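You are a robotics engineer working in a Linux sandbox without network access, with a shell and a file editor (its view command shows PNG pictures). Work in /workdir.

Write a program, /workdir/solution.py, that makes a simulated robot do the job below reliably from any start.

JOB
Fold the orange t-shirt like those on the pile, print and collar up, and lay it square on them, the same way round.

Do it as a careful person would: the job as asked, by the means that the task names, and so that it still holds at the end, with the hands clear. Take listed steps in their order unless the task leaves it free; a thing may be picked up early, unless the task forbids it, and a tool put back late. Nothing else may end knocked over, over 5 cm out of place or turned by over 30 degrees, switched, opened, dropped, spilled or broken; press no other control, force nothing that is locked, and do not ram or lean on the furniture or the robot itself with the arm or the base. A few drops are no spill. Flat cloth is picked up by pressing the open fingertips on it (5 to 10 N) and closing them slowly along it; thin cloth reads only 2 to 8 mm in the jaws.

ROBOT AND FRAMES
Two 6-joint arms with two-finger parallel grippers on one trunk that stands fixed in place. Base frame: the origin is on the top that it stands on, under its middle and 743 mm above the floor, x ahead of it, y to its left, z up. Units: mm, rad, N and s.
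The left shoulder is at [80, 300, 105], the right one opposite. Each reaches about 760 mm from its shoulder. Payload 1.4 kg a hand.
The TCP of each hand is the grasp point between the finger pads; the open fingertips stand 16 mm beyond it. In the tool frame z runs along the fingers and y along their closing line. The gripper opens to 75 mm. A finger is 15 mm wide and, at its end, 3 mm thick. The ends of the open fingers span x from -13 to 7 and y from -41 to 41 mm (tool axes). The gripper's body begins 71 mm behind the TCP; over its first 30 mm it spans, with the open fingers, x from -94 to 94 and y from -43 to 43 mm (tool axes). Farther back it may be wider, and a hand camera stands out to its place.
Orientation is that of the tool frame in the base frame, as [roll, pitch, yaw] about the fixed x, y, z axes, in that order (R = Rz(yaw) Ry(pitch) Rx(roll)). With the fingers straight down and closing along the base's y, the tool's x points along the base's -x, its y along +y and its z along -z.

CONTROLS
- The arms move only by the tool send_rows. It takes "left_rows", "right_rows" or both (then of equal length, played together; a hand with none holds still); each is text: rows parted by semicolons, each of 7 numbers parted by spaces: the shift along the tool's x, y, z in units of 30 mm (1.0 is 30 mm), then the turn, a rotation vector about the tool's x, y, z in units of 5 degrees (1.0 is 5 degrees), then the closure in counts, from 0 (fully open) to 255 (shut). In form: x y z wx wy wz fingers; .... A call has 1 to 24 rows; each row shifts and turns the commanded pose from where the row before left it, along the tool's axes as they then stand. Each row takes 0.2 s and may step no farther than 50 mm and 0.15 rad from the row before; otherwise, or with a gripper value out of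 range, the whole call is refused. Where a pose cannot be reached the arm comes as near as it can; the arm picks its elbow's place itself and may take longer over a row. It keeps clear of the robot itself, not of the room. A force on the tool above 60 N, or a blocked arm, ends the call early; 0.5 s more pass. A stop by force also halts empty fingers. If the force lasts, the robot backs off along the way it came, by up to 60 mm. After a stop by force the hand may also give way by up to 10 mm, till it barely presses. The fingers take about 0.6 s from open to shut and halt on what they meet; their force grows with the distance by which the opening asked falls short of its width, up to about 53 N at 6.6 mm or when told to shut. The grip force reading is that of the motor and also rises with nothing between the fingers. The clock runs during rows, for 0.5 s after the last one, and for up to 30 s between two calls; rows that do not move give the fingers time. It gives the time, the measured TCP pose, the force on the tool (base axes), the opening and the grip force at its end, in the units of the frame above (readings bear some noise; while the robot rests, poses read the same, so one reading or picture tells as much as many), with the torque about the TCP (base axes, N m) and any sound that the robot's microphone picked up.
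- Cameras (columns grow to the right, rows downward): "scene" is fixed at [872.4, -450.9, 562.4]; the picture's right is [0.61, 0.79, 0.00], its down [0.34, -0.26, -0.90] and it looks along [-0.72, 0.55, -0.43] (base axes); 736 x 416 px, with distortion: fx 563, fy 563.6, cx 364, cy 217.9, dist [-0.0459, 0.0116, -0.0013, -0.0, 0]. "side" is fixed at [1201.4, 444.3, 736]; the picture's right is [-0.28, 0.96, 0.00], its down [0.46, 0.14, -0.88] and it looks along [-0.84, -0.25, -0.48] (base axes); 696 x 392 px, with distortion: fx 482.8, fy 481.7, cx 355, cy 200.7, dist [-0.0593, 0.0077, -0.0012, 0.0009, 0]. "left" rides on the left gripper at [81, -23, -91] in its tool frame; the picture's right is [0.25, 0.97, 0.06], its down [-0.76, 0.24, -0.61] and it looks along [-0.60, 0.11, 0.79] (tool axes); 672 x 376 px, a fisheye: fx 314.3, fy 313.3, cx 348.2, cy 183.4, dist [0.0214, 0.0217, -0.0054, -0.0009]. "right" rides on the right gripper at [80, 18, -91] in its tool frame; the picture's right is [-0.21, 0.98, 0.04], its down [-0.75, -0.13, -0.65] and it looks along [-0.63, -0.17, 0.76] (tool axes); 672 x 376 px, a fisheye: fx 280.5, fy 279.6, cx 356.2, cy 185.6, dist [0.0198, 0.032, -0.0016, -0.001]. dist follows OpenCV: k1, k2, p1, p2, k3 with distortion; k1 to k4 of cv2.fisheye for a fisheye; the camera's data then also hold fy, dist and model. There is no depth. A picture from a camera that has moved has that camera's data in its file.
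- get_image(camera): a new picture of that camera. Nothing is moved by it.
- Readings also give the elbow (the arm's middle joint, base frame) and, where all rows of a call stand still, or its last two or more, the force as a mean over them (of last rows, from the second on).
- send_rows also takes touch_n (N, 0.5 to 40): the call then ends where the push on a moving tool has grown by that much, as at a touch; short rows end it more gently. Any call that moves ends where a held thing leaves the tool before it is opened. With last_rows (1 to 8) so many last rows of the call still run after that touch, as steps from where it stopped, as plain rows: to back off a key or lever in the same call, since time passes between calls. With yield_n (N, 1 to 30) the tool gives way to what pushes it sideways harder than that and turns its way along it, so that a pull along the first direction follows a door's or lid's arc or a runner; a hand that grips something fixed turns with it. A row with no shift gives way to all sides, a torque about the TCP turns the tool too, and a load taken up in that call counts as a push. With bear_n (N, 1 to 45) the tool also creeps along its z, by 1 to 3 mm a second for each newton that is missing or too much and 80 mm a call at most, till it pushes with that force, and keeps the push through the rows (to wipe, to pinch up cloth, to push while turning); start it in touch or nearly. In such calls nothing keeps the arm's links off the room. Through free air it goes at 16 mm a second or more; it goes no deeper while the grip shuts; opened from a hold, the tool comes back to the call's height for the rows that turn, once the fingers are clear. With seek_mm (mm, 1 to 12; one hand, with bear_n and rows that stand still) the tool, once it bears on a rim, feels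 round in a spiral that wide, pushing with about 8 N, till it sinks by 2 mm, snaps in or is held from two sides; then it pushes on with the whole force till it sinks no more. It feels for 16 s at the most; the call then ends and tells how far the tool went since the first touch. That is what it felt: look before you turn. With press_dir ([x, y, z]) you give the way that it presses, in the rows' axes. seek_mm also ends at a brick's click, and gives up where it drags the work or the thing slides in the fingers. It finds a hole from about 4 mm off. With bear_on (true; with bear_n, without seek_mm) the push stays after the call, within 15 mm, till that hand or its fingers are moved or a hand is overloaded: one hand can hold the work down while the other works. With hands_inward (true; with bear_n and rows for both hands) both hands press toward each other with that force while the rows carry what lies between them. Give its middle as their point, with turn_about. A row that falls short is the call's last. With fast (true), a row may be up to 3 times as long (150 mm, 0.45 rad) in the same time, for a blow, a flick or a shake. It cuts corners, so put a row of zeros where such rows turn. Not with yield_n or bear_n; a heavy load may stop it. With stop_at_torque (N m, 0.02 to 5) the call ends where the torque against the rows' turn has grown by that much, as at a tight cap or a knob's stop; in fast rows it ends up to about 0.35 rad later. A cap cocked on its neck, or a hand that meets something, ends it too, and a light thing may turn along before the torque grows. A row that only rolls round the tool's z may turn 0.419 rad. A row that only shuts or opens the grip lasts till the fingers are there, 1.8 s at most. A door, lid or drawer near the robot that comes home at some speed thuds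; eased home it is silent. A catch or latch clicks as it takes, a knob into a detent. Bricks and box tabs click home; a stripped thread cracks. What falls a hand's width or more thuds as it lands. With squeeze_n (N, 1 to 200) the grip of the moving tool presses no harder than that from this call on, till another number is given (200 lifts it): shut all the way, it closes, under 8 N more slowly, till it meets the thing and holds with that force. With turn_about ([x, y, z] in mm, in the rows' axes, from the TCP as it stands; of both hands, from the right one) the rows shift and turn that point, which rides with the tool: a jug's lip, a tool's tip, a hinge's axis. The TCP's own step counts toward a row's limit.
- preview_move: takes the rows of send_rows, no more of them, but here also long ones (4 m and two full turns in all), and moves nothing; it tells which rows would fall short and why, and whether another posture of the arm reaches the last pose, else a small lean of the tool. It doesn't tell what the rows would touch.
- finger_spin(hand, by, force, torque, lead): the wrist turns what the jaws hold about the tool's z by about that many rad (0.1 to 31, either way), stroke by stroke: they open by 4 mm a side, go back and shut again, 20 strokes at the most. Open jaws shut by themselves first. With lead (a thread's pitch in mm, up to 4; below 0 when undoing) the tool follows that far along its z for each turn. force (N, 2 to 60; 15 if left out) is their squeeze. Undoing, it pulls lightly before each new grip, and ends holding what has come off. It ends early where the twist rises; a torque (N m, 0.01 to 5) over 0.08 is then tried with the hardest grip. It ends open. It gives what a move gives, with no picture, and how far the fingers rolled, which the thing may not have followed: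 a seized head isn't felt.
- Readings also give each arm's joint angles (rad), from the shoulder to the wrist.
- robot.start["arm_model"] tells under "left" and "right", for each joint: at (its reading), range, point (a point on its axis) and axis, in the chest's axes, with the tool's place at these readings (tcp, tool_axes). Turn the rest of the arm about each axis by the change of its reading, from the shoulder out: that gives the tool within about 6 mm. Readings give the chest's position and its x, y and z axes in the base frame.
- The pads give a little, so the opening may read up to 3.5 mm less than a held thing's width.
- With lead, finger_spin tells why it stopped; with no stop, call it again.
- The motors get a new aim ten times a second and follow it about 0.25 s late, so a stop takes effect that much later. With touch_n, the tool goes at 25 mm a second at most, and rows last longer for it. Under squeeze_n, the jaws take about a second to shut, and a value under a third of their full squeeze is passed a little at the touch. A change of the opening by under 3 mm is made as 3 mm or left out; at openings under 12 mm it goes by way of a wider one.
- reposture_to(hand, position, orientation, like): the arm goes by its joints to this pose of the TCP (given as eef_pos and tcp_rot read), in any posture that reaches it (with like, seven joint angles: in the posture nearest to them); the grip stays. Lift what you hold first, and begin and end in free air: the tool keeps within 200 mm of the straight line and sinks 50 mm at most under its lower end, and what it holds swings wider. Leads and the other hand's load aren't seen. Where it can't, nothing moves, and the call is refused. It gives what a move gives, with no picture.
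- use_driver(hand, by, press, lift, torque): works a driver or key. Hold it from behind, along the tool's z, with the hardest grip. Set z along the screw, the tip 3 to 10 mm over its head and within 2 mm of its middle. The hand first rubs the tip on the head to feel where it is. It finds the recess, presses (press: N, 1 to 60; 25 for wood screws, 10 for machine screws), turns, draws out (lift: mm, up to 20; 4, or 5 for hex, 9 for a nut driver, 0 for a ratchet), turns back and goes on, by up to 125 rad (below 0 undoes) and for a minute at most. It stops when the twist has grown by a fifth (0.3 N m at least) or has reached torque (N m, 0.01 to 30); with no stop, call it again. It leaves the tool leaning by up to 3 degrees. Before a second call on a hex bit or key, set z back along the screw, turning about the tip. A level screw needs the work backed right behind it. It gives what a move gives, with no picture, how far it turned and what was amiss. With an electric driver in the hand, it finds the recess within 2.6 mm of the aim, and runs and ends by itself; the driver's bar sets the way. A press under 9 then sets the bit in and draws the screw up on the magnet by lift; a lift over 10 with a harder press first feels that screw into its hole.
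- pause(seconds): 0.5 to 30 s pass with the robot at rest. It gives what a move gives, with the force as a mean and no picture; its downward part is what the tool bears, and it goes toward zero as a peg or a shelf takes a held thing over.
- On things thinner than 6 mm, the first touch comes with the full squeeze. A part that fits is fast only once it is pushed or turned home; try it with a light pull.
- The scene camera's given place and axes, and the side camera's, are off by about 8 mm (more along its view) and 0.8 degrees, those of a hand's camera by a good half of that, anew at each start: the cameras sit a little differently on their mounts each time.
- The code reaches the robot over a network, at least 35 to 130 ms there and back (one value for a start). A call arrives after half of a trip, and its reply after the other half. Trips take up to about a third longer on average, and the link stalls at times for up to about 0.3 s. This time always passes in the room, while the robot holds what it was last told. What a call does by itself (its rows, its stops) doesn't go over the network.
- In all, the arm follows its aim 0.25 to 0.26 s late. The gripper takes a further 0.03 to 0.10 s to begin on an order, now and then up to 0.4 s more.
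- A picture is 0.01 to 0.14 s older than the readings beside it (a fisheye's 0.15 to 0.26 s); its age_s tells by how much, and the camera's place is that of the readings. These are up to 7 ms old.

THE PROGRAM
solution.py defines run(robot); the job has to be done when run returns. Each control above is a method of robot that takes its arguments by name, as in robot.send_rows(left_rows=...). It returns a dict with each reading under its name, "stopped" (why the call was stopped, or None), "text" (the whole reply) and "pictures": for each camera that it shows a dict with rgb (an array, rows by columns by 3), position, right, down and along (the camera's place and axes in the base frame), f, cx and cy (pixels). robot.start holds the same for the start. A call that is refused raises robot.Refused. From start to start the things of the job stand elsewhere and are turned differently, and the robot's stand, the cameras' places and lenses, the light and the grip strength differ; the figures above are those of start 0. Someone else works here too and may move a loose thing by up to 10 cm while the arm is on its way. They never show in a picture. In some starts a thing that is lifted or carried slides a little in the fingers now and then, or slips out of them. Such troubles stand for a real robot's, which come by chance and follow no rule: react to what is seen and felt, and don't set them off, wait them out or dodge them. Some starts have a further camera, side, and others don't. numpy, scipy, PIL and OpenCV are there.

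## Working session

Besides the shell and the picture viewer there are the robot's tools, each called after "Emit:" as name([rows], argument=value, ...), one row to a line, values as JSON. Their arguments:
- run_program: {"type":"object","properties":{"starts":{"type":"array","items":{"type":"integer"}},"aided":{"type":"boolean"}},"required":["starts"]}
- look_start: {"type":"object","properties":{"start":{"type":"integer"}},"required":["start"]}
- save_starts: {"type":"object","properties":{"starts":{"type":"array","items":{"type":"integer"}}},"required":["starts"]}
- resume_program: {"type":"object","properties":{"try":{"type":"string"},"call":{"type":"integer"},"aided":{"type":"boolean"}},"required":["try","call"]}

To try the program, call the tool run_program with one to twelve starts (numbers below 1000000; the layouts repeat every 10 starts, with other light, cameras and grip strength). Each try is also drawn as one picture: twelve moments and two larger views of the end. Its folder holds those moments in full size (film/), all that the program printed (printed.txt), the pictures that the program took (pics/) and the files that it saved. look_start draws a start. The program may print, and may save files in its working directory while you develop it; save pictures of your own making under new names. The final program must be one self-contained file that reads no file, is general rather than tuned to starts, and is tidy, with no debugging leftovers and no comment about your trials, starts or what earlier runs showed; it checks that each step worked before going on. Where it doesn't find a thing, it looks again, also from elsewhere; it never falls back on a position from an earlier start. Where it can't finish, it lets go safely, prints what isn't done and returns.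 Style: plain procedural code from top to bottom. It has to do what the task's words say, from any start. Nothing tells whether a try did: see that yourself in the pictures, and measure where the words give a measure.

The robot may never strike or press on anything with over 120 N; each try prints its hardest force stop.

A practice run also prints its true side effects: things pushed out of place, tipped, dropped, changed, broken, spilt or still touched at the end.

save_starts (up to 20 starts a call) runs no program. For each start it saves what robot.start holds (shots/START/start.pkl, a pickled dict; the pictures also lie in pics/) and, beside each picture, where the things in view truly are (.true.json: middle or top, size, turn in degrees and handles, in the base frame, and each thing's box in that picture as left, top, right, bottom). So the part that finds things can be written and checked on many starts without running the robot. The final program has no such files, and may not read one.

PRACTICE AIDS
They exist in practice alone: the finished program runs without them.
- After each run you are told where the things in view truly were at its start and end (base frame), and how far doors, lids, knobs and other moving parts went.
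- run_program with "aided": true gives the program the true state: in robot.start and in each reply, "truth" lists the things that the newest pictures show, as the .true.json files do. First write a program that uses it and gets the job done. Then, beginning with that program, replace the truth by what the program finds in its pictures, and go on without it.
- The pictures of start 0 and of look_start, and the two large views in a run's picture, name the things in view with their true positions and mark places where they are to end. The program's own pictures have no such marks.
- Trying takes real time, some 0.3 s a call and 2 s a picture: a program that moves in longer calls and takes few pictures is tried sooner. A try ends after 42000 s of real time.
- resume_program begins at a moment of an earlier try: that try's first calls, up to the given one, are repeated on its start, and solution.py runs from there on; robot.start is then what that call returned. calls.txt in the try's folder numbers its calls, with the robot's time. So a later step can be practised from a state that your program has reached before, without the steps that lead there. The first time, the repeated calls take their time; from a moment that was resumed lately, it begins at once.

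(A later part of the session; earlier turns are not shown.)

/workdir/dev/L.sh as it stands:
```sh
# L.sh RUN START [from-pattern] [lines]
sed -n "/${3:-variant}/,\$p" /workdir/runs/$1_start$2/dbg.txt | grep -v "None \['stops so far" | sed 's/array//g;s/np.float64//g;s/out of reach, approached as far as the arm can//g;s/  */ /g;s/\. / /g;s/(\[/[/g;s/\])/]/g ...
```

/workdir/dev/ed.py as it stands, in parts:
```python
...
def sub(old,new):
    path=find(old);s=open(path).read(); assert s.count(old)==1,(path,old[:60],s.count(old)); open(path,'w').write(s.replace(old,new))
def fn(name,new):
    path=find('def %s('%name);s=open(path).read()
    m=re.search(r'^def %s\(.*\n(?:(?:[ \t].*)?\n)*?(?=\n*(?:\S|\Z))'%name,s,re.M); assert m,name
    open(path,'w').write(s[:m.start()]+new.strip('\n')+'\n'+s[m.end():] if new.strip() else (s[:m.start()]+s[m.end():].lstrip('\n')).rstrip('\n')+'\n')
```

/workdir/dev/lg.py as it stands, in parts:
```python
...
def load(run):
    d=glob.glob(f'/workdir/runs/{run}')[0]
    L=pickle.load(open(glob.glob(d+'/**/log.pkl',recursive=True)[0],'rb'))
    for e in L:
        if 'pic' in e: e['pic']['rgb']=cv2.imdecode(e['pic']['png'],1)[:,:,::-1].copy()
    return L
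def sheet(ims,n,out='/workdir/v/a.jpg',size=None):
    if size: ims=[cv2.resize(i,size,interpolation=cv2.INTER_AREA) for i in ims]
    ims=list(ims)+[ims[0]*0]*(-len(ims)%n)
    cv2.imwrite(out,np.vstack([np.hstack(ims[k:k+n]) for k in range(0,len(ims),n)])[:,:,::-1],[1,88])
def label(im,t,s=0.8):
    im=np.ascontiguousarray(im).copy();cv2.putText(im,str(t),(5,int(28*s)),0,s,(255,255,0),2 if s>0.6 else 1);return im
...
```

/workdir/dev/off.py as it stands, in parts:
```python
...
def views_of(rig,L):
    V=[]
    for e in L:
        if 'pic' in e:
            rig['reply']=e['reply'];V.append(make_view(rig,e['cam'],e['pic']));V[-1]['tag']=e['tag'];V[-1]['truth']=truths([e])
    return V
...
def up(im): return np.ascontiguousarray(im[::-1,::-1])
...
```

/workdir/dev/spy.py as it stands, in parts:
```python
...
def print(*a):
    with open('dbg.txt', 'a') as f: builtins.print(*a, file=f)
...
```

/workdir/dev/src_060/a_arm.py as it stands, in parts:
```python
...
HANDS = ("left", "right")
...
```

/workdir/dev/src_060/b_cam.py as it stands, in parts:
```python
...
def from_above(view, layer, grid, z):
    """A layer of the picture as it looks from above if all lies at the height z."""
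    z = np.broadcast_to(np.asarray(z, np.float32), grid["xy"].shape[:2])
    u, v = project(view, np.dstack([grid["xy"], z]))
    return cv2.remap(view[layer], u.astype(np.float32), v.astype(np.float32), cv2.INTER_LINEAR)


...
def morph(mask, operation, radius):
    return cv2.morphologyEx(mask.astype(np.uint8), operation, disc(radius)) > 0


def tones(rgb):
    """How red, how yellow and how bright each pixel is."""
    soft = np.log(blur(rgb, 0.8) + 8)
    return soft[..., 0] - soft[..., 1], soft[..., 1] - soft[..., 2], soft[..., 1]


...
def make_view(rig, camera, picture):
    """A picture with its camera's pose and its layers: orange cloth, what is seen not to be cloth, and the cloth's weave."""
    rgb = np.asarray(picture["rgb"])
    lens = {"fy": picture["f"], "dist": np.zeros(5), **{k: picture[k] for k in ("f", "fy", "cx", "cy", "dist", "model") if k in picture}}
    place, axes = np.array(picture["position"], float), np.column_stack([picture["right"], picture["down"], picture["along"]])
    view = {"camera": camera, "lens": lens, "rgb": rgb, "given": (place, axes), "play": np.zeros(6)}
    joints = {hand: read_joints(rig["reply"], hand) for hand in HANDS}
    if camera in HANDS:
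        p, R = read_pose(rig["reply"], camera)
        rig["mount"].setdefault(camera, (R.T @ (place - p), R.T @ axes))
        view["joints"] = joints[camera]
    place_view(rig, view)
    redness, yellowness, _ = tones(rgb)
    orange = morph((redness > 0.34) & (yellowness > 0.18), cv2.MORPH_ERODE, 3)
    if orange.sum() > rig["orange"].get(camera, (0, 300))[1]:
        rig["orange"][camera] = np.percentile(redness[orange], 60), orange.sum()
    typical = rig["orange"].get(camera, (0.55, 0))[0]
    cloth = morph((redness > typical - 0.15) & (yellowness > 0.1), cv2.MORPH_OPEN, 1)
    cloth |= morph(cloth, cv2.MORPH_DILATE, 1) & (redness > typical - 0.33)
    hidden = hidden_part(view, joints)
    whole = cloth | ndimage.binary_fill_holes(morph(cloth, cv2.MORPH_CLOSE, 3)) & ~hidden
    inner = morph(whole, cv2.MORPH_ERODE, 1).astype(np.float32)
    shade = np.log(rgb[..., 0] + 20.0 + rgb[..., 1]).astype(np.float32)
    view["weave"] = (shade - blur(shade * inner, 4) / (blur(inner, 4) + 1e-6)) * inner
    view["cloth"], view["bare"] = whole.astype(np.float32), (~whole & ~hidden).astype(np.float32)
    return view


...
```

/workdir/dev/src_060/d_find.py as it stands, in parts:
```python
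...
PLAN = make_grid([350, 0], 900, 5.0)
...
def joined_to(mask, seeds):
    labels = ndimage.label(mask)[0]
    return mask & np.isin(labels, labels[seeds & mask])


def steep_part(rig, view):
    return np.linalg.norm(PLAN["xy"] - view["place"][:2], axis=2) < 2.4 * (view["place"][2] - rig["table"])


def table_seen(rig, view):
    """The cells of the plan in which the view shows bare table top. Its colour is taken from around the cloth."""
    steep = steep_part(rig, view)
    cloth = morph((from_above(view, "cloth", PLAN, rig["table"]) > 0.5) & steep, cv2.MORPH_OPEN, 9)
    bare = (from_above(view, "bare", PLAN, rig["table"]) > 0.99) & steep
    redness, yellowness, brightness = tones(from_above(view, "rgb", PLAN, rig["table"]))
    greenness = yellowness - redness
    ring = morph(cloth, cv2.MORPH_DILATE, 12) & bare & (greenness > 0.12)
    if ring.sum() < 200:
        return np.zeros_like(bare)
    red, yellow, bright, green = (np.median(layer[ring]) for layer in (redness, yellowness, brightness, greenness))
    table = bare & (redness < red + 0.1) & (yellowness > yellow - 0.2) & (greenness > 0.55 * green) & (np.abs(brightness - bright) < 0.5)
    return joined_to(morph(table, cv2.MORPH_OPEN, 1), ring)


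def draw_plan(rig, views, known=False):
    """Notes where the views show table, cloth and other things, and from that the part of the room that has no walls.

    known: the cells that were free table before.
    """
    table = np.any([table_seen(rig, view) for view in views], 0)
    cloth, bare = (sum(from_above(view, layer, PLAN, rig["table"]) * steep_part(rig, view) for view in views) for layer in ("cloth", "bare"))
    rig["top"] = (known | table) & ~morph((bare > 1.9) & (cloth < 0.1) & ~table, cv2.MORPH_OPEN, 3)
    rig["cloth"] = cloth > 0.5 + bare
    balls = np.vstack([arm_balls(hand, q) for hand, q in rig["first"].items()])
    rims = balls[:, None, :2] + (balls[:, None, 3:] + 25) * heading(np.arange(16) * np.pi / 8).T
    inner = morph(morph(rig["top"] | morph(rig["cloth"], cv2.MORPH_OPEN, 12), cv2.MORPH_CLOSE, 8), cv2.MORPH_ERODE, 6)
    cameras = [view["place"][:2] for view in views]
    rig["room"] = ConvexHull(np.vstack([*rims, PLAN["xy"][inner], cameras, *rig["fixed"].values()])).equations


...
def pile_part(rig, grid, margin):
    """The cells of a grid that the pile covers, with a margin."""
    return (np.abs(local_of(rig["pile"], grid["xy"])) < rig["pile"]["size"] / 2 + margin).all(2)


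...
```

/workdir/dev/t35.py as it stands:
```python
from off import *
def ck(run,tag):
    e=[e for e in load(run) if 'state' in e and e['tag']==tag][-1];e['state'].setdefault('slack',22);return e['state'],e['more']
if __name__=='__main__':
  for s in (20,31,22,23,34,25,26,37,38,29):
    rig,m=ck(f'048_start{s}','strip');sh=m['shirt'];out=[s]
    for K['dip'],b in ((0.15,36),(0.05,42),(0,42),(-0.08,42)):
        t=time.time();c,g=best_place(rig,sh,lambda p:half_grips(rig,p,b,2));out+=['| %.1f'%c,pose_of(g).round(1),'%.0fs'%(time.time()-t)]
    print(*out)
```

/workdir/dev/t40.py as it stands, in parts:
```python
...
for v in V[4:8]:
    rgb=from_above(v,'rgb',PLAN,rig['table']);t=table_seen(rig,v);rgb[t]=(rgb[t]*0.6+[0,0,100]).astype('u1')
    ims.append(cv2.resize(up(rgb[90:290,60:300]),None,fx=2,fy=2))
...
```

View /workdir/v/a.jpg

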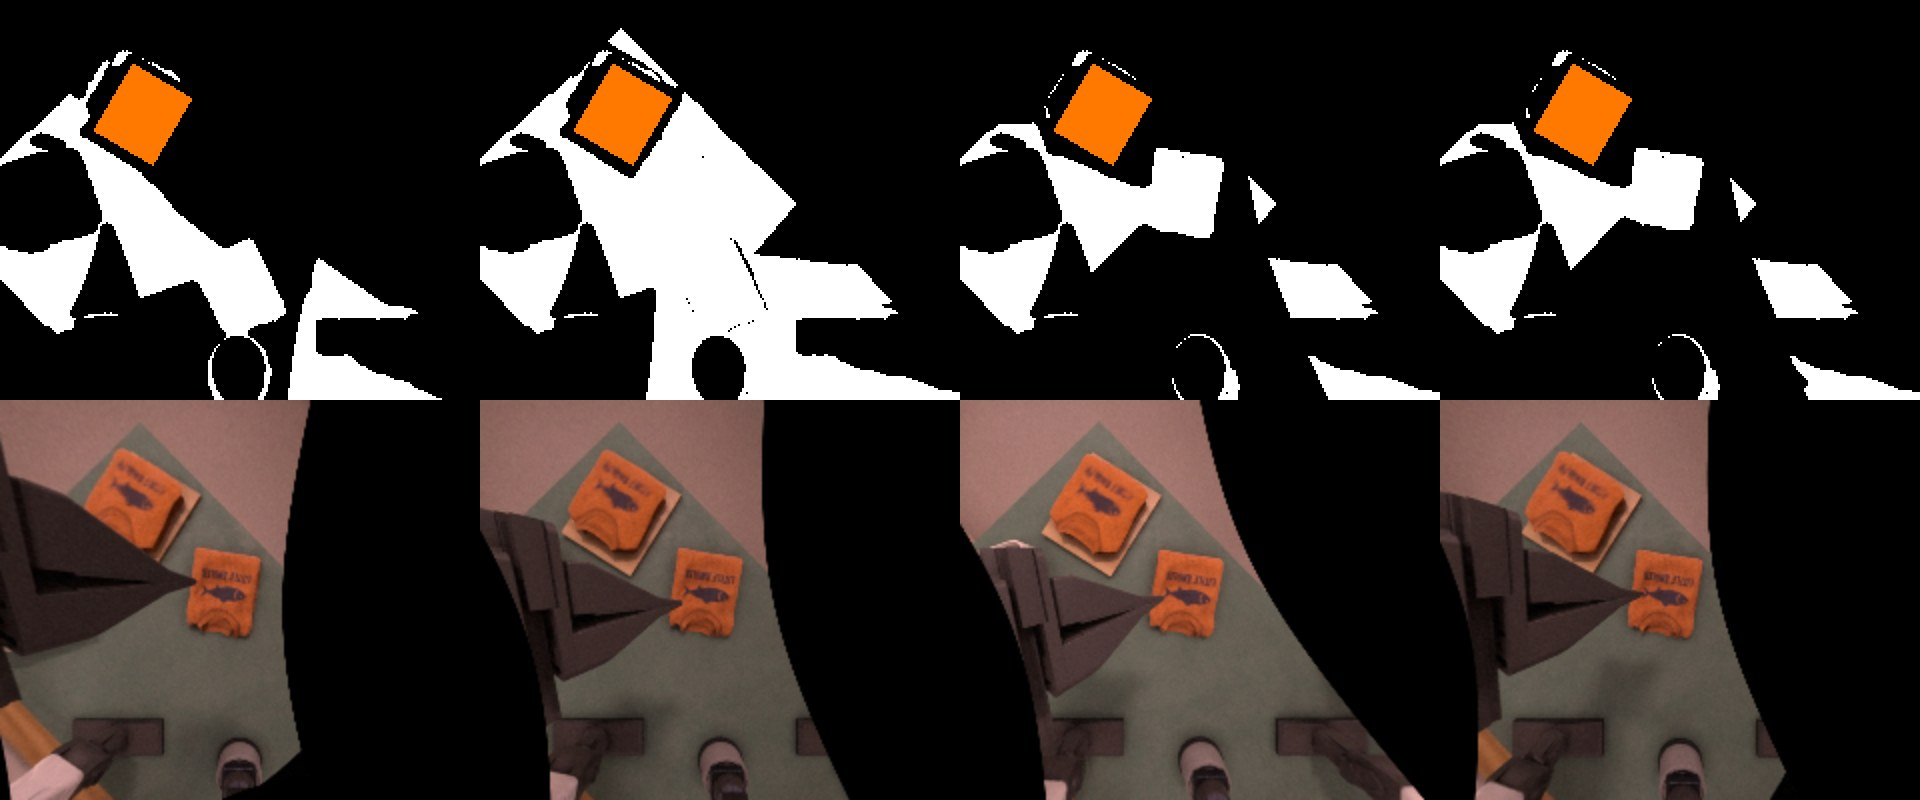

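```bash
cd /workdir/dev && cat > t41.py <<'E'
from t35 import *
import os
for run in sorted(glob.glob('/workdir/runs/060_start*')+glob.glob('/workdir/runs/048_start*')+glob.glob('/workdir/runs/047_start*')):
    run=os.path.basename(run)
    try: L=load(run); rig,m=ck(run,'flat')
    except Exception as e: print(run,e); continue
    c=[e['call'] for e in L if 'state' in e][0]
    V=views_of(rig,[e for e in L if 'pic' in e and e['call']<=c][-6:])
    out=[run]
    seen=set()
    for v in V:
        if v['camera'] in seen or v['camera'] not in HANDS: continue
        seen.add(v['camera'])
        r,y,b=tones(from_above(v,'rgb',PLAN,rig['table']))
        bare=(from_above(v,'bare',PLAN,rig['table'])>0.99)&steep_part(rig,v); cl=morph(from_above(v,'cloth',PLAN,rig['table'])>0.99,cv2.MORPH_ERODE,3)
        t=bare&(rig['free']>15)&~morph(cl,cv2.MORPH_DILATE,6)
        out+=['|',v['camera'][0],'table %.2f %.2f %.2f g %.2f (%.2f..%.2f)'%(*[np.median(a[t]) for a in (r,y,b,y-r)],*np.percentile((y-r)[t],[1,99])),'cloth %.2f %.2f %.2f'%tuple(np.median(a[cl]) for a in (r,y,b))]
    print(*out)
E
python t41.py
```

```text
047_start0 | l table -0.05 0.21 4.47 g 0.26 (0.21..0.31) cloth 0.67 0.53 4.61 | r table -0.16 0.14 4.25 g 0.29 (0.23..0.34) cloth 0.59 0.45 4.48
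047_start10 | l table -0.21 0.14 4.51 g 0.34 (0.30..0.38) cloth 0.59 0.53 4.54 | r table -0.16 0.05 4.46 g 0.21 (0.17..0.24) cloth 0.55 0.38 4.55
047_start12 | l table -0.20 0.06 4.74 g 0.26 (0.22..0.29) cloth 0.56 0.56 4.67 | r table -0.28 0.04 4.87 g 0.32 (0.27..0.35) cloth 0.58 0.63 4.80
047_start13 | l table -0.08 0.09 4.50 g 0.17 (0.11..0.22) cloth 0.71 0.65 4.42 | r table -0.18 0.12 4.49 g 0.30 (0.25..0.34) cloth 0.54 0.70 4.55
047_start15 | l table -0.22 0.17 4.69 g 0.39 (0.34..0.43) cloth 0.50 0.59 4.78 | r table -0.23 0.18 4.66 g 0.41 (0.37..0.46) cloth 0.52 0.47 4.79
047_start16 | l table -0.21 0.11 4.48 g 0.32 (0.28..0.35) cloth 0.52 0.55 4.59 | r table -0.19 0.11 4.53 g 0.30 (0.26..0.33) cloth 0.55 0.62 4.54
047_start19 | l table -0.13 0.17 4.69 g 0.30 (0.25..0.34) cloth 0.60 0.79 4.53 | r table -0.21 0.19 4.61 g 0.40 (0.36..0.44) cloth 0.52 0.68 4.58
047_start2 | l table -0.10 0.20 4.46 g 0.29 (0.19..0.36) cloth 0.63 0.66 4.44 | r table -0.13 0.21 4.60 g 0.34 (0.25..0.41) cloth 0.56 0.55 4.62
047_start3 | l table -0.04 0.13 4.59 g 0.17 (0.11..0.22) cloth 0.69 0.71 4.48 | r table -0.05 0.10 4.46 g 0.15 (0.10..0.19) cloth 0.61 0.49 4.50
047_start5 | l table -0.15 0.17 4.73 g 0.31 (0.28..0.35) cloth 0.62 0.57 4.59 | r table -0.15 0.11 4.39 g 0.25 (0.20..0.29) cloth 0.58 0.45 4.33
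047_start6 | l table -0.23 0.09 4.56 g 0.32 (0.28..0.35) cloth 0.57 0.36 4.60 | r table -0.27 0.08 4.61 g 0.34 (0.30..0.38) cloth 0.52 0.35 4.60
047_start9 | l table -0.17 0.22 4.64 g 0.38 (0.33..0.43) cloth 0.56 0.68 4.64 | r table -0.16 0.19 4.35 g 0.36 (0.31..0.40) cloth 0.55 0.66 4.44
048_start20 | l table -0.21 0.11 4.80 g 0.32 (0.27..0.36) cloth 0.57 0.84 4.78 | r table -0.19 0.11 4.67 g 0.30 (0.24..0.33) cloth 0.54 0.63 4.74
048_start22 | l table -0.21 0.27 4.66 g 0.47 (0.39..0.51) cloth 0.53 0.58 4.56 | r table -0.12 0.15 4.57 g 0.27 (0.19..0.30) cloth 0.53 0.39 4.50
048_start23 | l table -0.21 0.10 4.81 g 0.30 (0.26..0.34) cloth 0.49 0.90 4.78 | r table -0.24 0.11 4.58 g 0.35 (0.30..0.39) cloth 0.51 0.76 4.67
048_start25 | l table -0.08 0.20 4.75 g 0.28 (0.23..0.32) cloth 0.59 0.72 4.69 | r table -0.11 0.18 4.58 g 0.29 (0.25..0.33) cloth 0.55 0.76 4.63
048_start26 | l table -0.20 0.08 4.33 g 0.28 (0.21..0.31) cloth 0.56 0.56 4.40 | r table -0.13 0.14 4.56 g 0.27 (0.24..0.30) cloth 0.63 0.49 4.57
048_start29 | l table -0.17 0.16 4.59 g 0.33 (0.29..0.36) cloth 0.56 0.46 4.49 | r table -0.13 0.05 4.61 g 0.18 (0.14..0.20) cloth 0.61 0.62 4.56
048_start31 | l table -0.11 0.12 4.63 g 0.22 (0.17..0.26) cloth 0.63 0.64 4.57 | r table -0.14 0.16 4.64 g 0.30 (0.25..0.35) cloth 0.63 0.62 4.60
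048_start34 | l table -0.26 0.26 4.30 g 0.52 (0.47..0.57) cloth 0.49 0.60 4.61 | r table -0.18 0.15 4.38 g 0.32 (0.27..0.36) cloth 0.55 0.55 4.59
048_start35 | l table -0.06 0.14 4.60 g 0.20 (0.16..0.24) cloth 0.57 0.62 4.61 | r table -0.05 0.13 4.47 g 0.18 (0.14..0.22) cloth 0.66 0.93 4.60
048_start36 | l table -0.22 0.10 4.89 g 0.32 (0.27..0.35) cloth 0.46 0.87 4.94 | r table -0.10 0.12 4.77 g 0.23 (0.20..0.25) cloth 0.60 0.78 4.75
048_start37 | l table -0.12 0.10 4.33 g 0.22 (0.16..0.25) cloth 0.60 0.82 4.61 | r table -0.16 0.07 4.48 g 0.23 (0.20..0.25) cloth 0.54 0.71 4.71
048_start38 | l table -0.21 0.27 4.77 g 0.49 (0.43..0.53) cloth 0.57 0.77 4.67 | r table -0.12 0.17 4.52 g 0.29 (0.25..0.33) cloth 0.54 0.70 4.51
060_start30 | l table -0.00 0.14 4.43 g 0.14 (0.08..0.18) cloth 0.65 0.56 4.56 | r table -0.14 0.25 4.46 g 0.38 (0.32..0.42) cloth 0.58 0.68 4.55
060_start40 | l table -0.18 0.25 4.38 g 0.43 (0.36..0.49) cloth 0.60 0.91 4.49 | r table -0.25 0.27 4.42 g 0.52 (0.45..0.58) cloth 0.52 0.82 4.59
060_start41 | l table -0.19 0.14 4.40 g 0.33 (0.29..0.37) cloth 0.54 0.94 4.60 | r table -0.12 0.16 4.31 g 0.28 (0.22..0.31) cloth 0.62 0.62 4.57
060_start42 | l table 0.07 0.12 4.49 g 0.05 (-0.01..0.10) cloth 0.73 0.58 4.53 | r table -0.18 -0.02 4.45 g 0.16 (0.10..0.20) cloth 0.57 0.63 4.55
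060_start43 | l table -0.17 0.17 4.67 g 0.34 (0.30..0.38) cloth 0.59 0.68 4.65 | r table -0.19 0.14 4.60 g 0.33 (0.28..0.37) cloth 0.49 0.47 4.70
060_start44 | l table -0.14 0.12 4.41 g 0.26 (0.23..0.29) cloth 0.53 0.70 4.61 | r table -0.13 0.05 4.35 g 0.17 (0.13..0.21) cloth 0.62 0.60 4.46
060_start45 | l table -0.17 0.19 4.64 g 0.36 (0.32..0.41) cloth 0.53 0.76 4.78 | r table -0.11 0.15 4.50 g 0.26 (0.21..0.30) cloth 0.53 0.76 4.70
060_start46 | l table -0.17 0.14 4.71 g 0.31 (0.26..0.34) cloth 0.52 0.89 4.82 | r table -0.15 0.13 4.60 g 0.29 (0.25..0.32) cloth 0.59 0.70 4.62
060_start47 | l table -0.25 0.26 4.61 g 0.51 (0.45..0.55) cloth 0.45 0.68 4.65 | r table -0.14 0.28 4.52 g 0.42 (0.37..0.48) cloth 0.58 0.69 4.43
060_start48 | l table -0.26 0.15 4.69 g 0.40 (0.37..0.44) cloth 0.54 0.55 4.65 | r table -0.21 0.13 4.59 g 0.35 (0.31..0.38) cloth 0.63 0.75 4.64
060_start49 | l table -0.22 0.26 4.63 g 0.48 (0.43..0.54) cloth 0.49 0.65 4.78 | r table -0.12 0.27 4.52 g 0.39 (0.33..0.43) cloth 0.55 0.57 4.79
060_start56 | l table -0.19 0.17 4.70 g 0.37 (0.32..0.40) cloth 0.54 0.47 4.76 | r table -0.20 0.11 4.58 g 0.31 (0.26..0.35) cloth 0.63 0.45 4.47
```

```bash
cd /workdir/dev && cat > t42.py <<'E'
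from t35 import *
import os
rows=[];ims=[]
for run in sorted(glob.glob('/workdir/runs/060_start*')+glob.glob('/workdir/runs/048_start*')+glob.glob('/workdir/runs/047_start*')):
    run=os.path.basename(run)
    L=load(run); rig,m=ck(run,'flat')
    c=[e['call'] for e in L if 'state' in e][0]
    V=views_of(rig,[e for e in L if 'pic' in e and e['call']<=c][-6:])
    seen=set()
    for v in V:
        if v['camera'] in seen: continue
        seen.add(v['camera'])
        r,y,b=tones(from_above(v,'rgb',PLAN,rig['table']))
        bare=(from_above(v,'bare',PLAN,rig['table'])>0.99)&steep_part(rig,v); cl=morph(from_above(v,'cloth',PLAN,rig['table'])>0.99,cv2.MORPH_ERODE,3)
        t=bare&(rig['free']>15)&~morph(cl,cv2.MORPH_DILATE,6)
        R,Y,B=tones(v['rgb'])
        if v['camera'] in HANDS:
            f=(slice(320,370),slice(300,400)); fr,fy,fb=(np.median(a[f]) for a in (R,Y,B))
        else: fr=fy=fb=np.nan
        # what else is orange-ish
        orange=morph((R>0.34)&(Y>0.18),cv2.MORPH_ERODE,3)
        rows.append([v['camera'] in HANDS,np.median(r[t]),np.median(y[t]),np.median(r[cl]),np.median(y[cl]),fr,fy,fb,(orange&(v['cloth']<0.5)).sum()/max(orange.sum(),1),rig['orange'][v['camera']][0],int(run.split('start')[1])])
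A=np.array(rows);H=A[A[:,0]==1];F=A[A[:,0]==0]
print('hand sd',H[:,1:8].std(0),'mean',H[:,1:8].mean(0))
for k,f in ((1,5),(2,6),(3,5),(4,6)):
    p=np.polyfit(H[:,f],H[:,k],1);print(k,p,(H[:,k]-np.polyval(p,H[:,f])).std())
print('fixed',np.nanmean(F[:,1:5],0),np.nanstd(F[:,1:5],0))
print('cloth-table red',np.nanpercentile(A[:,3]-A[:,1],[0,5,50,95,100]))
print(A[np.argsort(-A[:,8])[:8]])
E
python t42.py 2>&1 | grep -v Warn
```

```text
hand sd [0.07 0.06 0.05 0.14 0.06 0.04 0.22] mean [-0.16  0.15  0.57  0.64  0.05  0.06  3.86]
1 [ 1.02 -0.21] 0.029656839801411015
2 [1.1  0.08] 0.04206549956883259
3 [0.71 0.54] 0.03689095275227127
4 [1.12 0.57] 0.12942050765996763
fixed [-0.17  0.15  0.55  0.59] [0.06 0.07 0.07 0.14]
cloth-table red [0.6  0.64 0.73 0.83 0.86]
[[ 0.   -0.18  0.16  0.6   0.9    nan   nan   nan  0.29  0.6  19.  ]
 [ 0.   -0.07  0.09  0.7   0.51   nan   nan   nan  0.2   0.7  26.  ]
 [ 1.   -0.14  0.16  0.63  0.62  0.08  0.05  4.1   0.18  0.64 31.  ]
 [ 0.   -0.14  0.12  0.65  0.57   nan   nan   nan  0.18  0.65 38.  ]
 [ 0.   -0.15  0.17  0.68  0.55   nan   nan   nan  0.15  0.68 34.  ]
 [ 0.   -0.09  0.2   0.64  0.61   nan   nan   nan  0.15  0.64 43.  ]
 [ 1.    0.07  0.12  0.73  0.58  0.3   0.06  3.43  0.1   0.73 42.  ]
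 [ 1.   -0.16  0.19  0.55  0.66  0.03  0.07  3.46  0.1   0.55  9.  ]]
```

```bash
cd /workdir/dev && cat ed.py | head -30; cat > p_tmp.py <<'E'
from ed import *
fn('table_seen','''def table_seen(rig, view):
    """The cells of the plan in which the view shows bare table top. Its colour is the greenest that is common around the cloth."""
    steep = steep_part(rig, view)
    cloth = morph((from_above(view, "cloth", PLAN, rig["table"]) > 0.5) & steep, cv2.MORPH_OPEN, 9)
    bare = (from_above(view, "bare", PLAN, rig["table"]) > 0.99) & steep
    redness, yellowness, brightness = tones(from_above(view, "rgb", PLAN, rig["table"]))
    greenness = yellowness - redness
    ring = morph(cloth, cv2.MORPH_DILATE, 12) & bare & (redness < view["orange"] - 0.53)
    if ring.sum() < 200:
        return np.zeros_like(bare)
    ring &= greenness > np.percentile(greenness[ring], 80) - 0.12
    red, yellow, bright, green = (np.median(layer[ring]) for layer in (redness, yellowness, brightness, greenness))
    table = bare & (redness < red + 0.1) & (yellowness > yellow - 0.2) & (greenness > green - 0.13) & (np.abs(brightness - bright) < 0.5)
    return joined_to(morph(table, cv2.MORPH_OPEN, 1), ring)
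''')
sub('''    typical = rig["orange"].get(camera, (0.55, 0))[0]
''','''    view["orange"] = typical = rig["orange"].get(camera, (0.55, 0))[0]
''')
sub('''~morph((bare > 1.9) & (cloth < 0.1) & ~table, cv2.MORPH_OPEN, 3)''','''~morph((bare > 1.9) & (cloth < 0.1) & ~table & table.any(), cv2.MORPH_OPEN, 3)''')
E
python p_tmp.py && cat > t43.py <<'E'
from t35 import *
import os
ims=[]
for s in (30,40,41,42,43,44,45,46,47,48,49,56):
    run=f'060_start{s}'
    L=load(run); rig,m=ck(run,'flat')
    c=[e['call'] for e in L if 'state' in e]
    old=rig['top'].copy()
    V=views_of(rig,[e for e in L if 'pic' in e and e['call']<=c[0] and e['cam'] in HANDS][4:])
    draw_plan(rig,V[:16]);draw_plan(rig,V[-4:],rig['top'])
    V=views_of(rig,[e for e in L if 'pic' in e and e['call']<=c[2] and e['cam'] in HANDS][-4:])
    a=rig['top'].copy();draw_plan(rig,V,rig['top'])
    im=np.dstack([old*255,a*255,rig['top']*255]).astype('u1'); im[pile_part(rig,PLAN,0)]=(255,120,0)
    ims.append(label(cv2.resize(up(im[80:290,30:330]),None,fx=1.5,fy=1.5,interpolation=cv2.INTER_NEAREST),str(s)))
sheet(ims,4,'/workdir/v/a.jpg')
E
python t43.py
```

```text
import re,glob
def find(pat):
    f=[p for p in sorted(glob.glob('/workdir/src/*.py')) if pat in open(p).read()]; assert len(f)==1,(pat[:70],f); return f[0]
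def sub(old,new):
    path=find(old);s=open(path).read(); assert s.count(old)==1,(path,old[:60],s.count(old)); open(path,'w').write(s.replace(old,new))
def fn(name,new):
    path=find('def %s('%name);s=open(path).read()
    m=re.search(r'^def %s\(.*\n(?:(?:[ \t].*)?\n)*?(?=\n*(?:\S|\Z))'%name,s,re.M); assert m,name
    open(path,'w').write(s[:m.start()]+new.strip('\n')+'\n'+s[m.end():] if new.strip() else (s[:m.start()]+s[m.end():].lstrip('\n')).rstrip('\n')+'\n')
```

View /workdir/v/a.jpg

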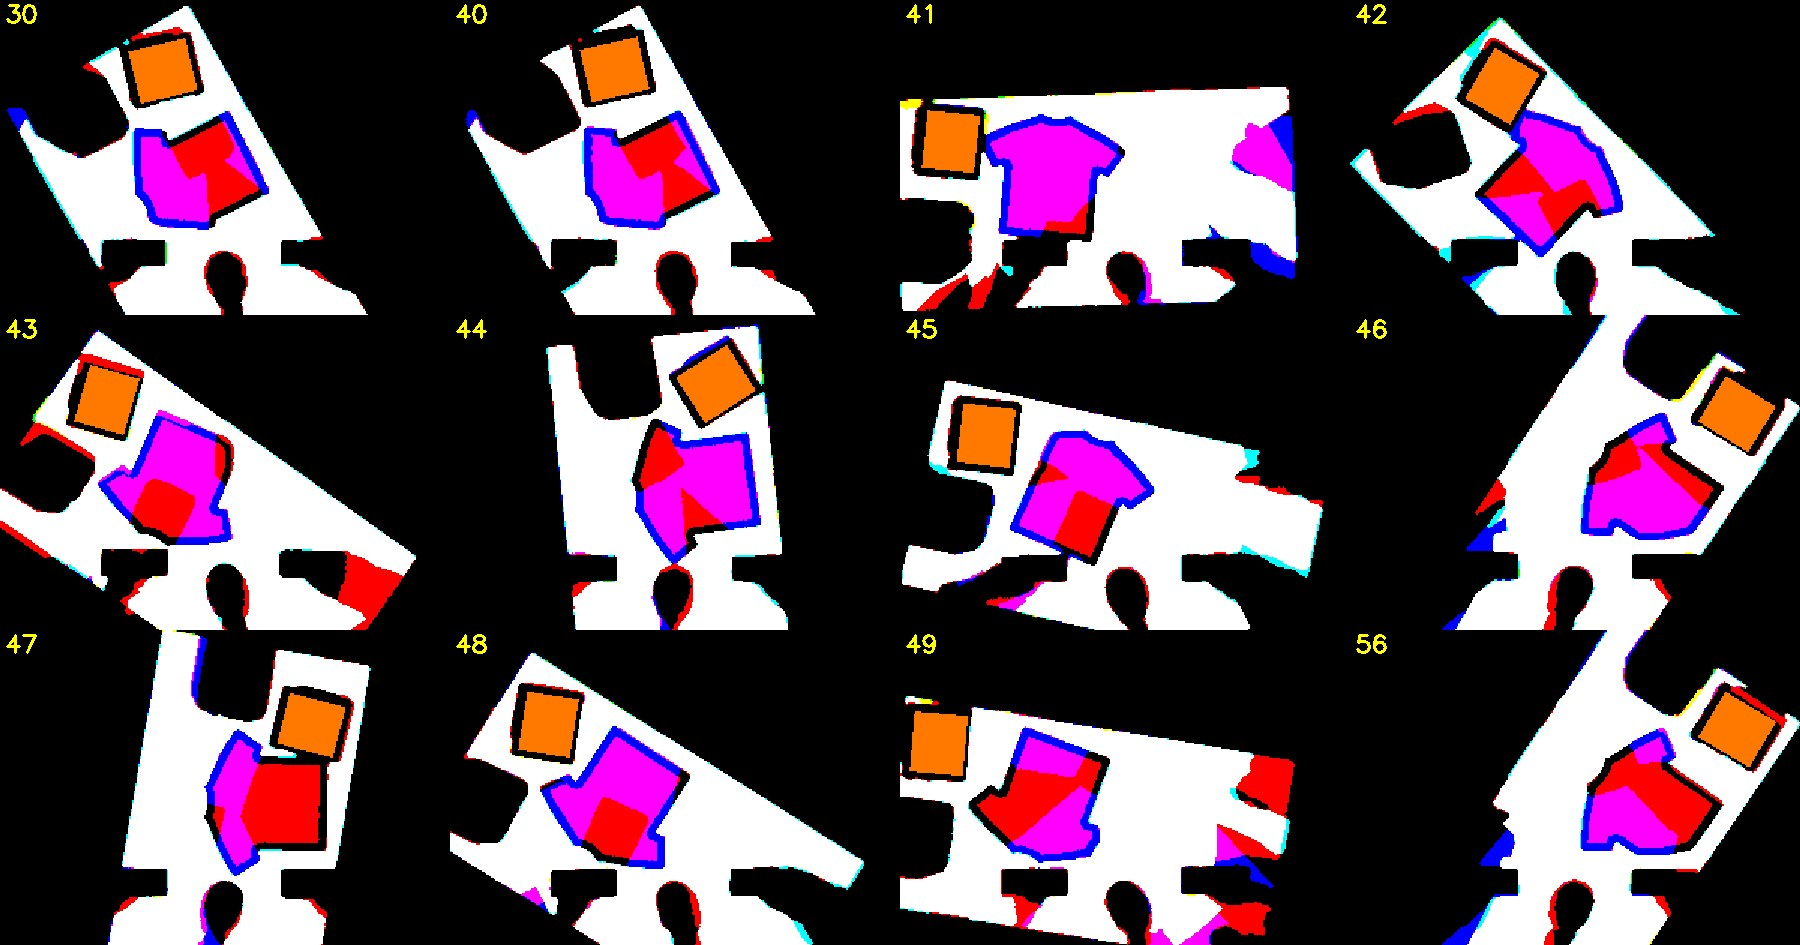

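```bash
cd /workdir/dev && cat seq.py; for s in 43 48 41 45 49; do W=200 bash L.sh 060 $s 'CHECKPOINT packet' 60 | grep -A1 -E '^hold|scooped call|above call|laid call|NOTE' | grep -vE '^--|^best|^==' ; done; python seq.py 060_start43,060_start48,060_start41 scooped:scene,scooped:hand,above:scene,above:hand,laid:hand 380
```

```text
import sys
from off import *
# seq.py RUN_startN,... tag:cam,... width : one row per run
w=int(sys.argv[3]);cols=[c.split(':') for c in sys.argv[2].split(',')];ims=[]
for r in sys.argv[1].split(','):
    if '_' not in r: r=glob.glob(f'/workdir/runs/{r}_*')[0].split('/')[-1]
    got={};last=None
    for e in load(r):
        for t in e.get('truth') or []:
            if t['name'].startswith('orange'): last=np.array(t['centre'],float)
        if 'pic' in e: got.setdefault((e['tag'].rstrip('0123456789')+'+'*e['tag'][-1:].isdigit(),'hand' if e['cam'] in HANDS else e['cam']),(e,last))
    for k in cols:
        if tuple(k) not in got: ims.append(np.zeros((int(w*.8),w,3),'u1'));continue
        e,c=got[tuple(k)];p=e['pic'];im=p['rgb'];v={'lens':p,'place':np.array(p['position'],float),'axes':np.column_stack([p['right'],p['down'],p['along']])}
        u,vv=project(v,c[None]);rr=min(140*p['f']/np.linalg.norm(c-v['place']),260);s=w/2/rr
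        ims.append(label(cv2.warpAffine(im,np.array([[s,0,w/2-s*u[0]],[0,s,w*.4-s*vv[0]]]),(w,int(w*.8)),flags=cv2.INTER_CUBIC),r.replace('_start',':')+' '+k[0],.5))
sheet(ims,int(sys.argv[4]) if len(sys.argv)>4 else len(cols))
hold {'hand': 'left', 'flip': 0, 'skew': (0.09999999999999998), 'steep': 0.3, 'hang': (115.58056440523951), 'at': [19.98, -0.4 ]}
 left [350.7 114.1 17.8] off [ 0.8 -0.1 -0.2] q [-0.03 0.34 2.64 -0.65 1.01 -1.06] F [-0.7, -0.3, -0.1] w 7.0
 left [708.2 365 213.1] off [-3.4 -2.2 -2.2] q [ 0.26 0.94 0.5 0.85 0.31 -1.38] F [-2.1, -0.9, -0.9] w 6.6
 left [508 414.7 150.6] off [-0.6 1.4 -3.6] q [ 0.53 0.16 1.88 0.37 0.51 -1.17] F [0.1, -0.2, -0.5] w 59.9
hold {'hand': 'left', 'flip': 0, 'skew': (0.0), 'steep': 0.3, 'hang': (122.71524887525948), 'at': [23.36, -0 ]}
 left [344 129 19.7] off [ 0.7 -1.5 3.3] q [ 0.01 0.29 2.64 -0.6 1.1 -0.85] F [0.7, 0.0, -0.5] w 6.5
 left [683.4 400.6 222.5] off [-0.3 -3.9 1.5] q [ 0.32 0.9 0.48 0.85 0.39 -1.25] F [-3.4, -1.7, -1.1] w 6.1
 left [471.6 434.7 147.6] off [ 0.5 -2.7 -2.5] q [ 0.62 0.08 1.97 0.3 0.62 -1.04] F [0.5, 0.2, -1.0] w 59.8
hold {'hand': 'left', 'flip': 0, 'skew': (0.0), 'steep': 0.3, 'hang': (117.19902136786772), 'at': [20.6, -0 ]}
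 left [ 382 -122 16.9] off [-0.8 -0.9 2.1] q [-0.57 0.87 1.58 -0.11 1.11 -0.91] F [0.7, -1.6, -0.9] w 8.6
 left [526.2 572.7 210.1] off [ 2.4 1.2 -3.7] q [ 0.8 0.61 1 0.83 0.7 -0.96] F [1.4, 2.0, -0.6] w 8.2
 left [311.9 590.8 142.6] off [-2.8 -0.7 -6.2] q [ 1.27 0.3 1.65 0.93 0.92 -0.39] F [0.2, -1.7, -1.1] w 59.7
hold {'hand': 'left', 'flip': 0, 'skew': (-0.09999999999999998), 'steep': 0.3, 'hang': (122.92877154290302), 'at': [23.65, 0.4 ]}
 left [312.6 81.9 17.2] off [-0.9 -2.1 0.3] q [-0.15 0.28 2.67 -0.69 1.11 -0.9 ] F [0.8, 0.3, 0.3] w 6.5
 left [593.8 447.2 222.2] off [-1.3 -2 0.6] q [ 0.52 0.54 1.07 0.7 0.62 -1.1 ] F [-1.6, -0.4, -0.9] w 6.5
 left [381.6 481.3 149 ] off [-0.9 0.1 -1.4] q [ 0.95 0.05 1.94 0.63 0.88 -0.65] F [1.6, 1.9, 0.8] w 59.8
hold {'hand': 'left', 'flip': 0, 'skew': (0.20000000000000007), 'steep': 0.3, 'hang': (123.71919787475031), 'at': [24.62, -0.79]}
 left [ 402.1 -133.4 21.2] off [-0.7 -2 1.7] q [-0.6 0.82 1.72 -0.45 0.91 -1.14] F [0.0, 0.1, 0.4] w 7.1
 left [620 612.5 218.9] off [-0.3 -0.4 -6.1] q [ 0.68 0.92 0.49 0.8 0.43 -1.18] F [-2.2, -3.2, -1.8] w 7.1
 left [406.2 614.2 148 ] off [ 0.9 -1.6 -5.5] q [ 1.04 0.27 1.74 0.41 0.69 -0.87] F [0.4, -0.6, -1.5] w 59.8
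```

View /workdir/v/a.jpg

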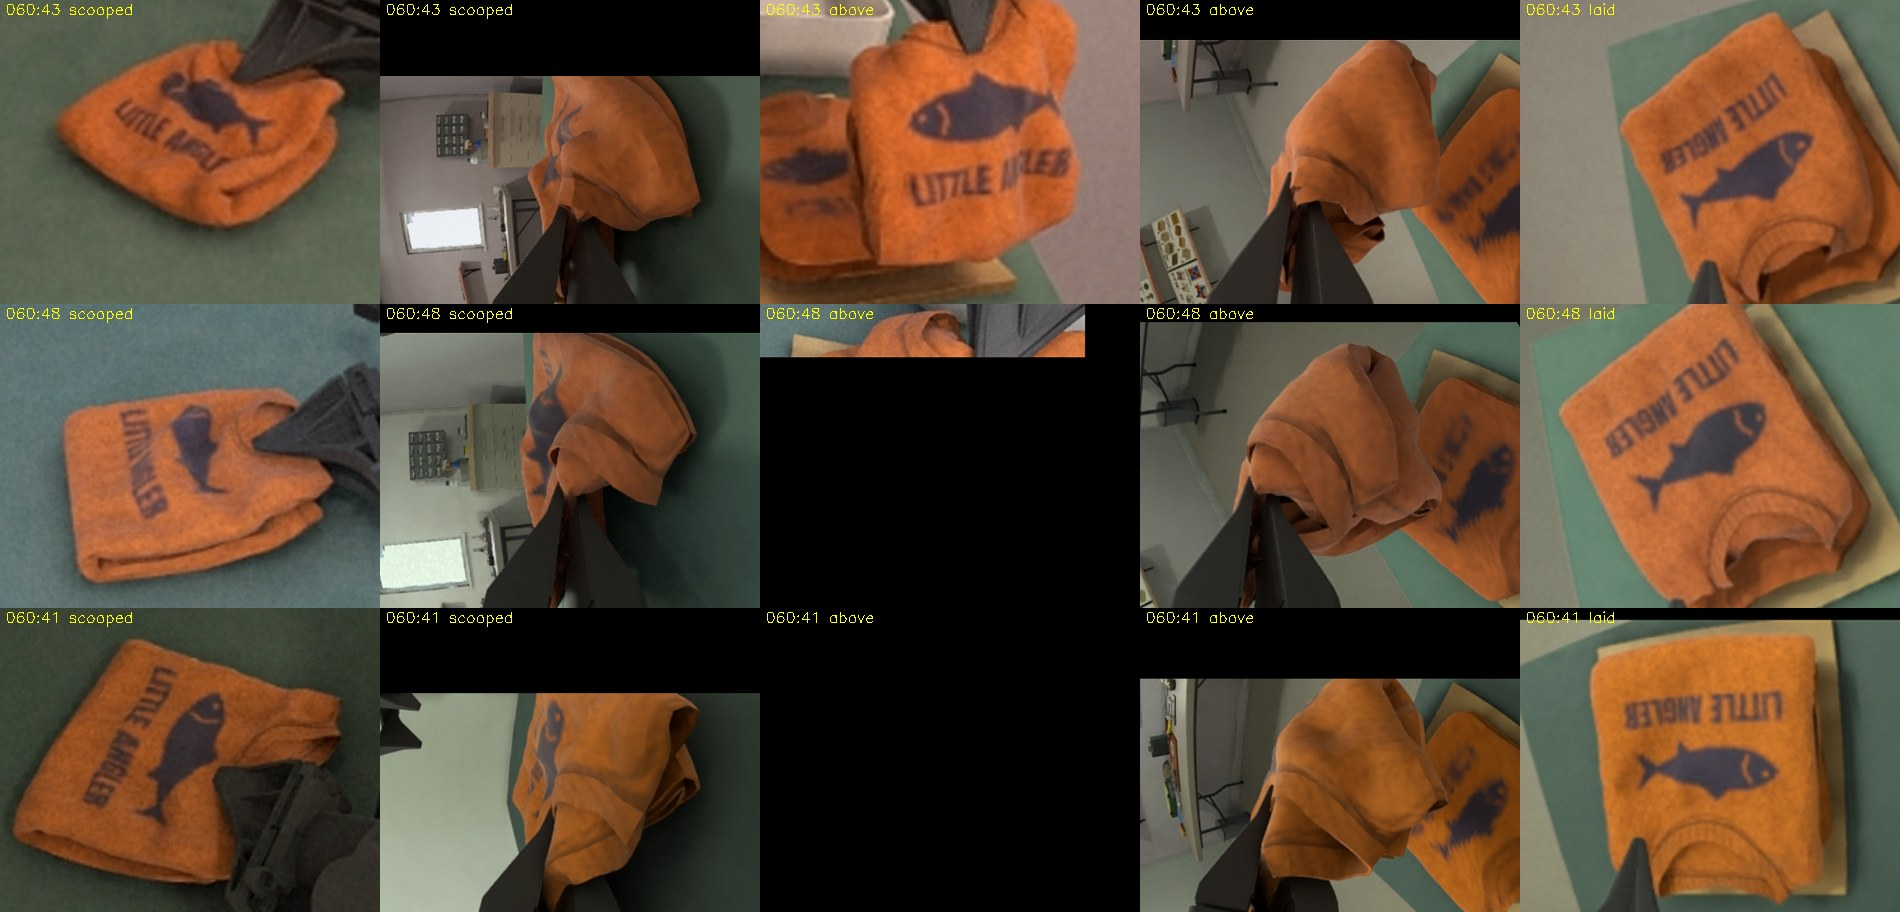

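```bash
cd /workdir/dev && cat ev.py; cat res.py | head -40; python seq.py 060_start43,060_start48,060_start45,060_start49 scooped:scene,scooped:side,laid:hand 600 3; cp ../v/a.jpg ../v/b.jpg; python res.py 060:43,48,45,49 4 450
```

```text
import re
from off import *
# ev.py RUN[,RUN] : true measures in the pile's frame
def quad(P,t):
    c=local_of(P,np.array(t['corners'])[:,:2]);m=c.mean(0);return c[np.argsort(np.arctan2(*(c-m).T[::-1]))]   # (-,-) (+,-) (+,+) (-,+)
for run in sys.argv[1].split(','):
  for d in sorted(glob.glob(f'/workdir/runs/{run}_*'),key=lambda s:s[-1]):
    L=pickle.load(open(d+'/log.pkl','rb'));txt=open(d+'/dbg.txt').read();T=truths(L)
    h=re.findall(r"hold \{(.*)\}",txt);laid=[e for e in L if 'map' in e and e['tag']=='laid']
    if not laid: print(d.split('start')[1],'not laid',re.findall(r'(?:Not done|Error): (.*)',txt));continue
    h=eval('{%s}'%h[-1],{'np':np,'array':np.array})
    l=laid[-1]['lines'][1];a0=angle_of(l[1]-l[0]);a=np.radians(T['shirt board']['yaw']+90);a+=np.pi*(abs(wrap(a-a0))>2);p=T['folded club t-shirt']
    P={'centre':np.array(p['centre'][:2]),'angle':a,'scale':1};o=T['orange club t-shirt'];q,r=quad(P,o),quad(P,p)
    ang=lambda q:np.degrees(angle_of(q[1]+q[2]-q[0]-q[3]));f=lambda x:' '.join('%d'%round(v) for v in np.ravel(x))
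    print('%4s'%d.split('start')[1],h['hand'][0],' '.join('%.1f'%h.get(k,9) for k in ('flip','skew','steep')),'| mean',f(local_of(P,o['centre'][:2])),'| neck',f(local_of(P,o['neck'][:2])),'| corners',', '.join(map(f,q)),'| turn',f(ang(q)),'| z',f([o['centre'][2]-p['top_z'],o['top_z']-p['top_z']]),'open',o['lies_open'],*(['| pile',', '.join(map(f,r))] if len(sys.argv)>2 else []))
import sys,re
from off import *
# res.py RUN:starts ncols width [rows: p=packet on table, l=laid, h=height] : in the pile's frame, collar up
run,starts=sys.argv[1].split(':');n=int(sys.argv[2]);w=int(sys.argv[3]);rows=sys.argv[4] if len(sys.argv)>4 else 'pl'
if not starts: starts=','.join(sorted([d.split('start')[1] for d in glob.glob(f'/workdir/runs/{run}_*')],key=lambda s:(int(s)%10,int(s))))
def draw(e,c,a,layer='rgb',lo=0):
    m=e['map'];rgb=cv2.imdecode(m['rgb'],1);k=len(rgb)
    if layer=='h': rgb=(cv2.applyColorMap(np.clip((m['height']-float(lo))*255./50,0,255).astype('u1'),cv2.COLORMAP_TURBO)[:,:,::-1]*np.unpackbits(m['cloth'])[:k*k].reshape(k,k,1)).astype('u1')
    g=np.linspace(140,-140,w);xy=spot({'centre':c,'angle':a,'scale':1},np.stack(np.meshgrid(g,g,indexing='ij'),-1))
    p=((xy-m['corner'])/m['step']).astype('f4');im=cv2.remap(rgb,p[...,1],p[...,0],cv2.INTER_CUBIC)
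    f=lambda u,v:(int((140-v)/280*w),int((140-u)/280*w));cv2.rectangle(im,f(97,83),f(-97,-83),(0,255,255),1);return im
ims=[]
for s in starts.split(','):
    L=load(f'{run}_start{s}');M=[e for e in L if 'map' in e];txt=open(f'/workdir/runs/{run}_start{s}/dbg.txt').read()
    laid=[e for e in M if e['tag']=='laid'];pk=[e for e in M if e['tag'] not in('laid','pile') and len(e['lines'][0])==12]
    col=[];z=np.zeros((w,w,3),'u1');info=''
    if 'p' in rows:
        if pk: l=pk[-1]['lines'][0];a=angle_of(l[1]-l[0]);col.append(draw(pk[-1],(l[0]+l[-1]+l[3]+l[-4])/4,a))
        else: col.append(z)
    if laid:
        T=laid[-1]['things'];l=laid[-1]['lines'][1];a0=angle_of(l[1]-l[0]);b=T['shirt board'];a=np.radians(b['yaw']+90);a+=np.pi*(abs(wrap(a-a0))>2);c=np.array(T['folded club t-shirt']['centre'][:2])
        o=T['orange club t-shirt'];P={'centre':c,'angle':a,'scale':1};info='off %s top %d'%(local_of(P,o['centre'][:2]).round().astype(int),o['top_z']-T['folded club t-shirt']['top_z'])
    for r in rows.replace('p',''): col.append(draw(laid[-1],c,a,'rgb' if r=='l' else 'h',50) if laid else z)
    ims.append(label(np.vstack(col),s,.6))
    print(s,*re.findall(r'variant \{(.*)\}',txt),'skew',*['%.1f'%float(x) for x in re.findall(r"'skew': (?:np.float64\()?([-\d.e]*)",txt)],info,'w',*re.findall(r'== scooped.*\n.* w (.*)',txt),'fails',txt.count('pinch False'),txt.count('lead False'),'notes',txt.count('NOTE'),*re.findall(r'(?:Not done|Error): (.*)',txt))
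sheet(ims,n)
43 'steps': 1, 'bite': 47 skew 0.1 off [-24   0] top 41 w 7.0 fails 0 0 notes 0
48 'steps': 1, 'bite': 47 skew 0.0 off [-34   5] top 34 w 6.5 fails 0 0 notes 0 the shirt does not lie square on the pile.
45 'steps': 1, 'bite': 47 skew -0.1 off [ 2 -5] top 39 w 6.5 fails 0 0 notes 0
49 'steps': 1 skew 0.2 off [-12  -1] top 35 w 7.1 fails 0 0 notes 0
```

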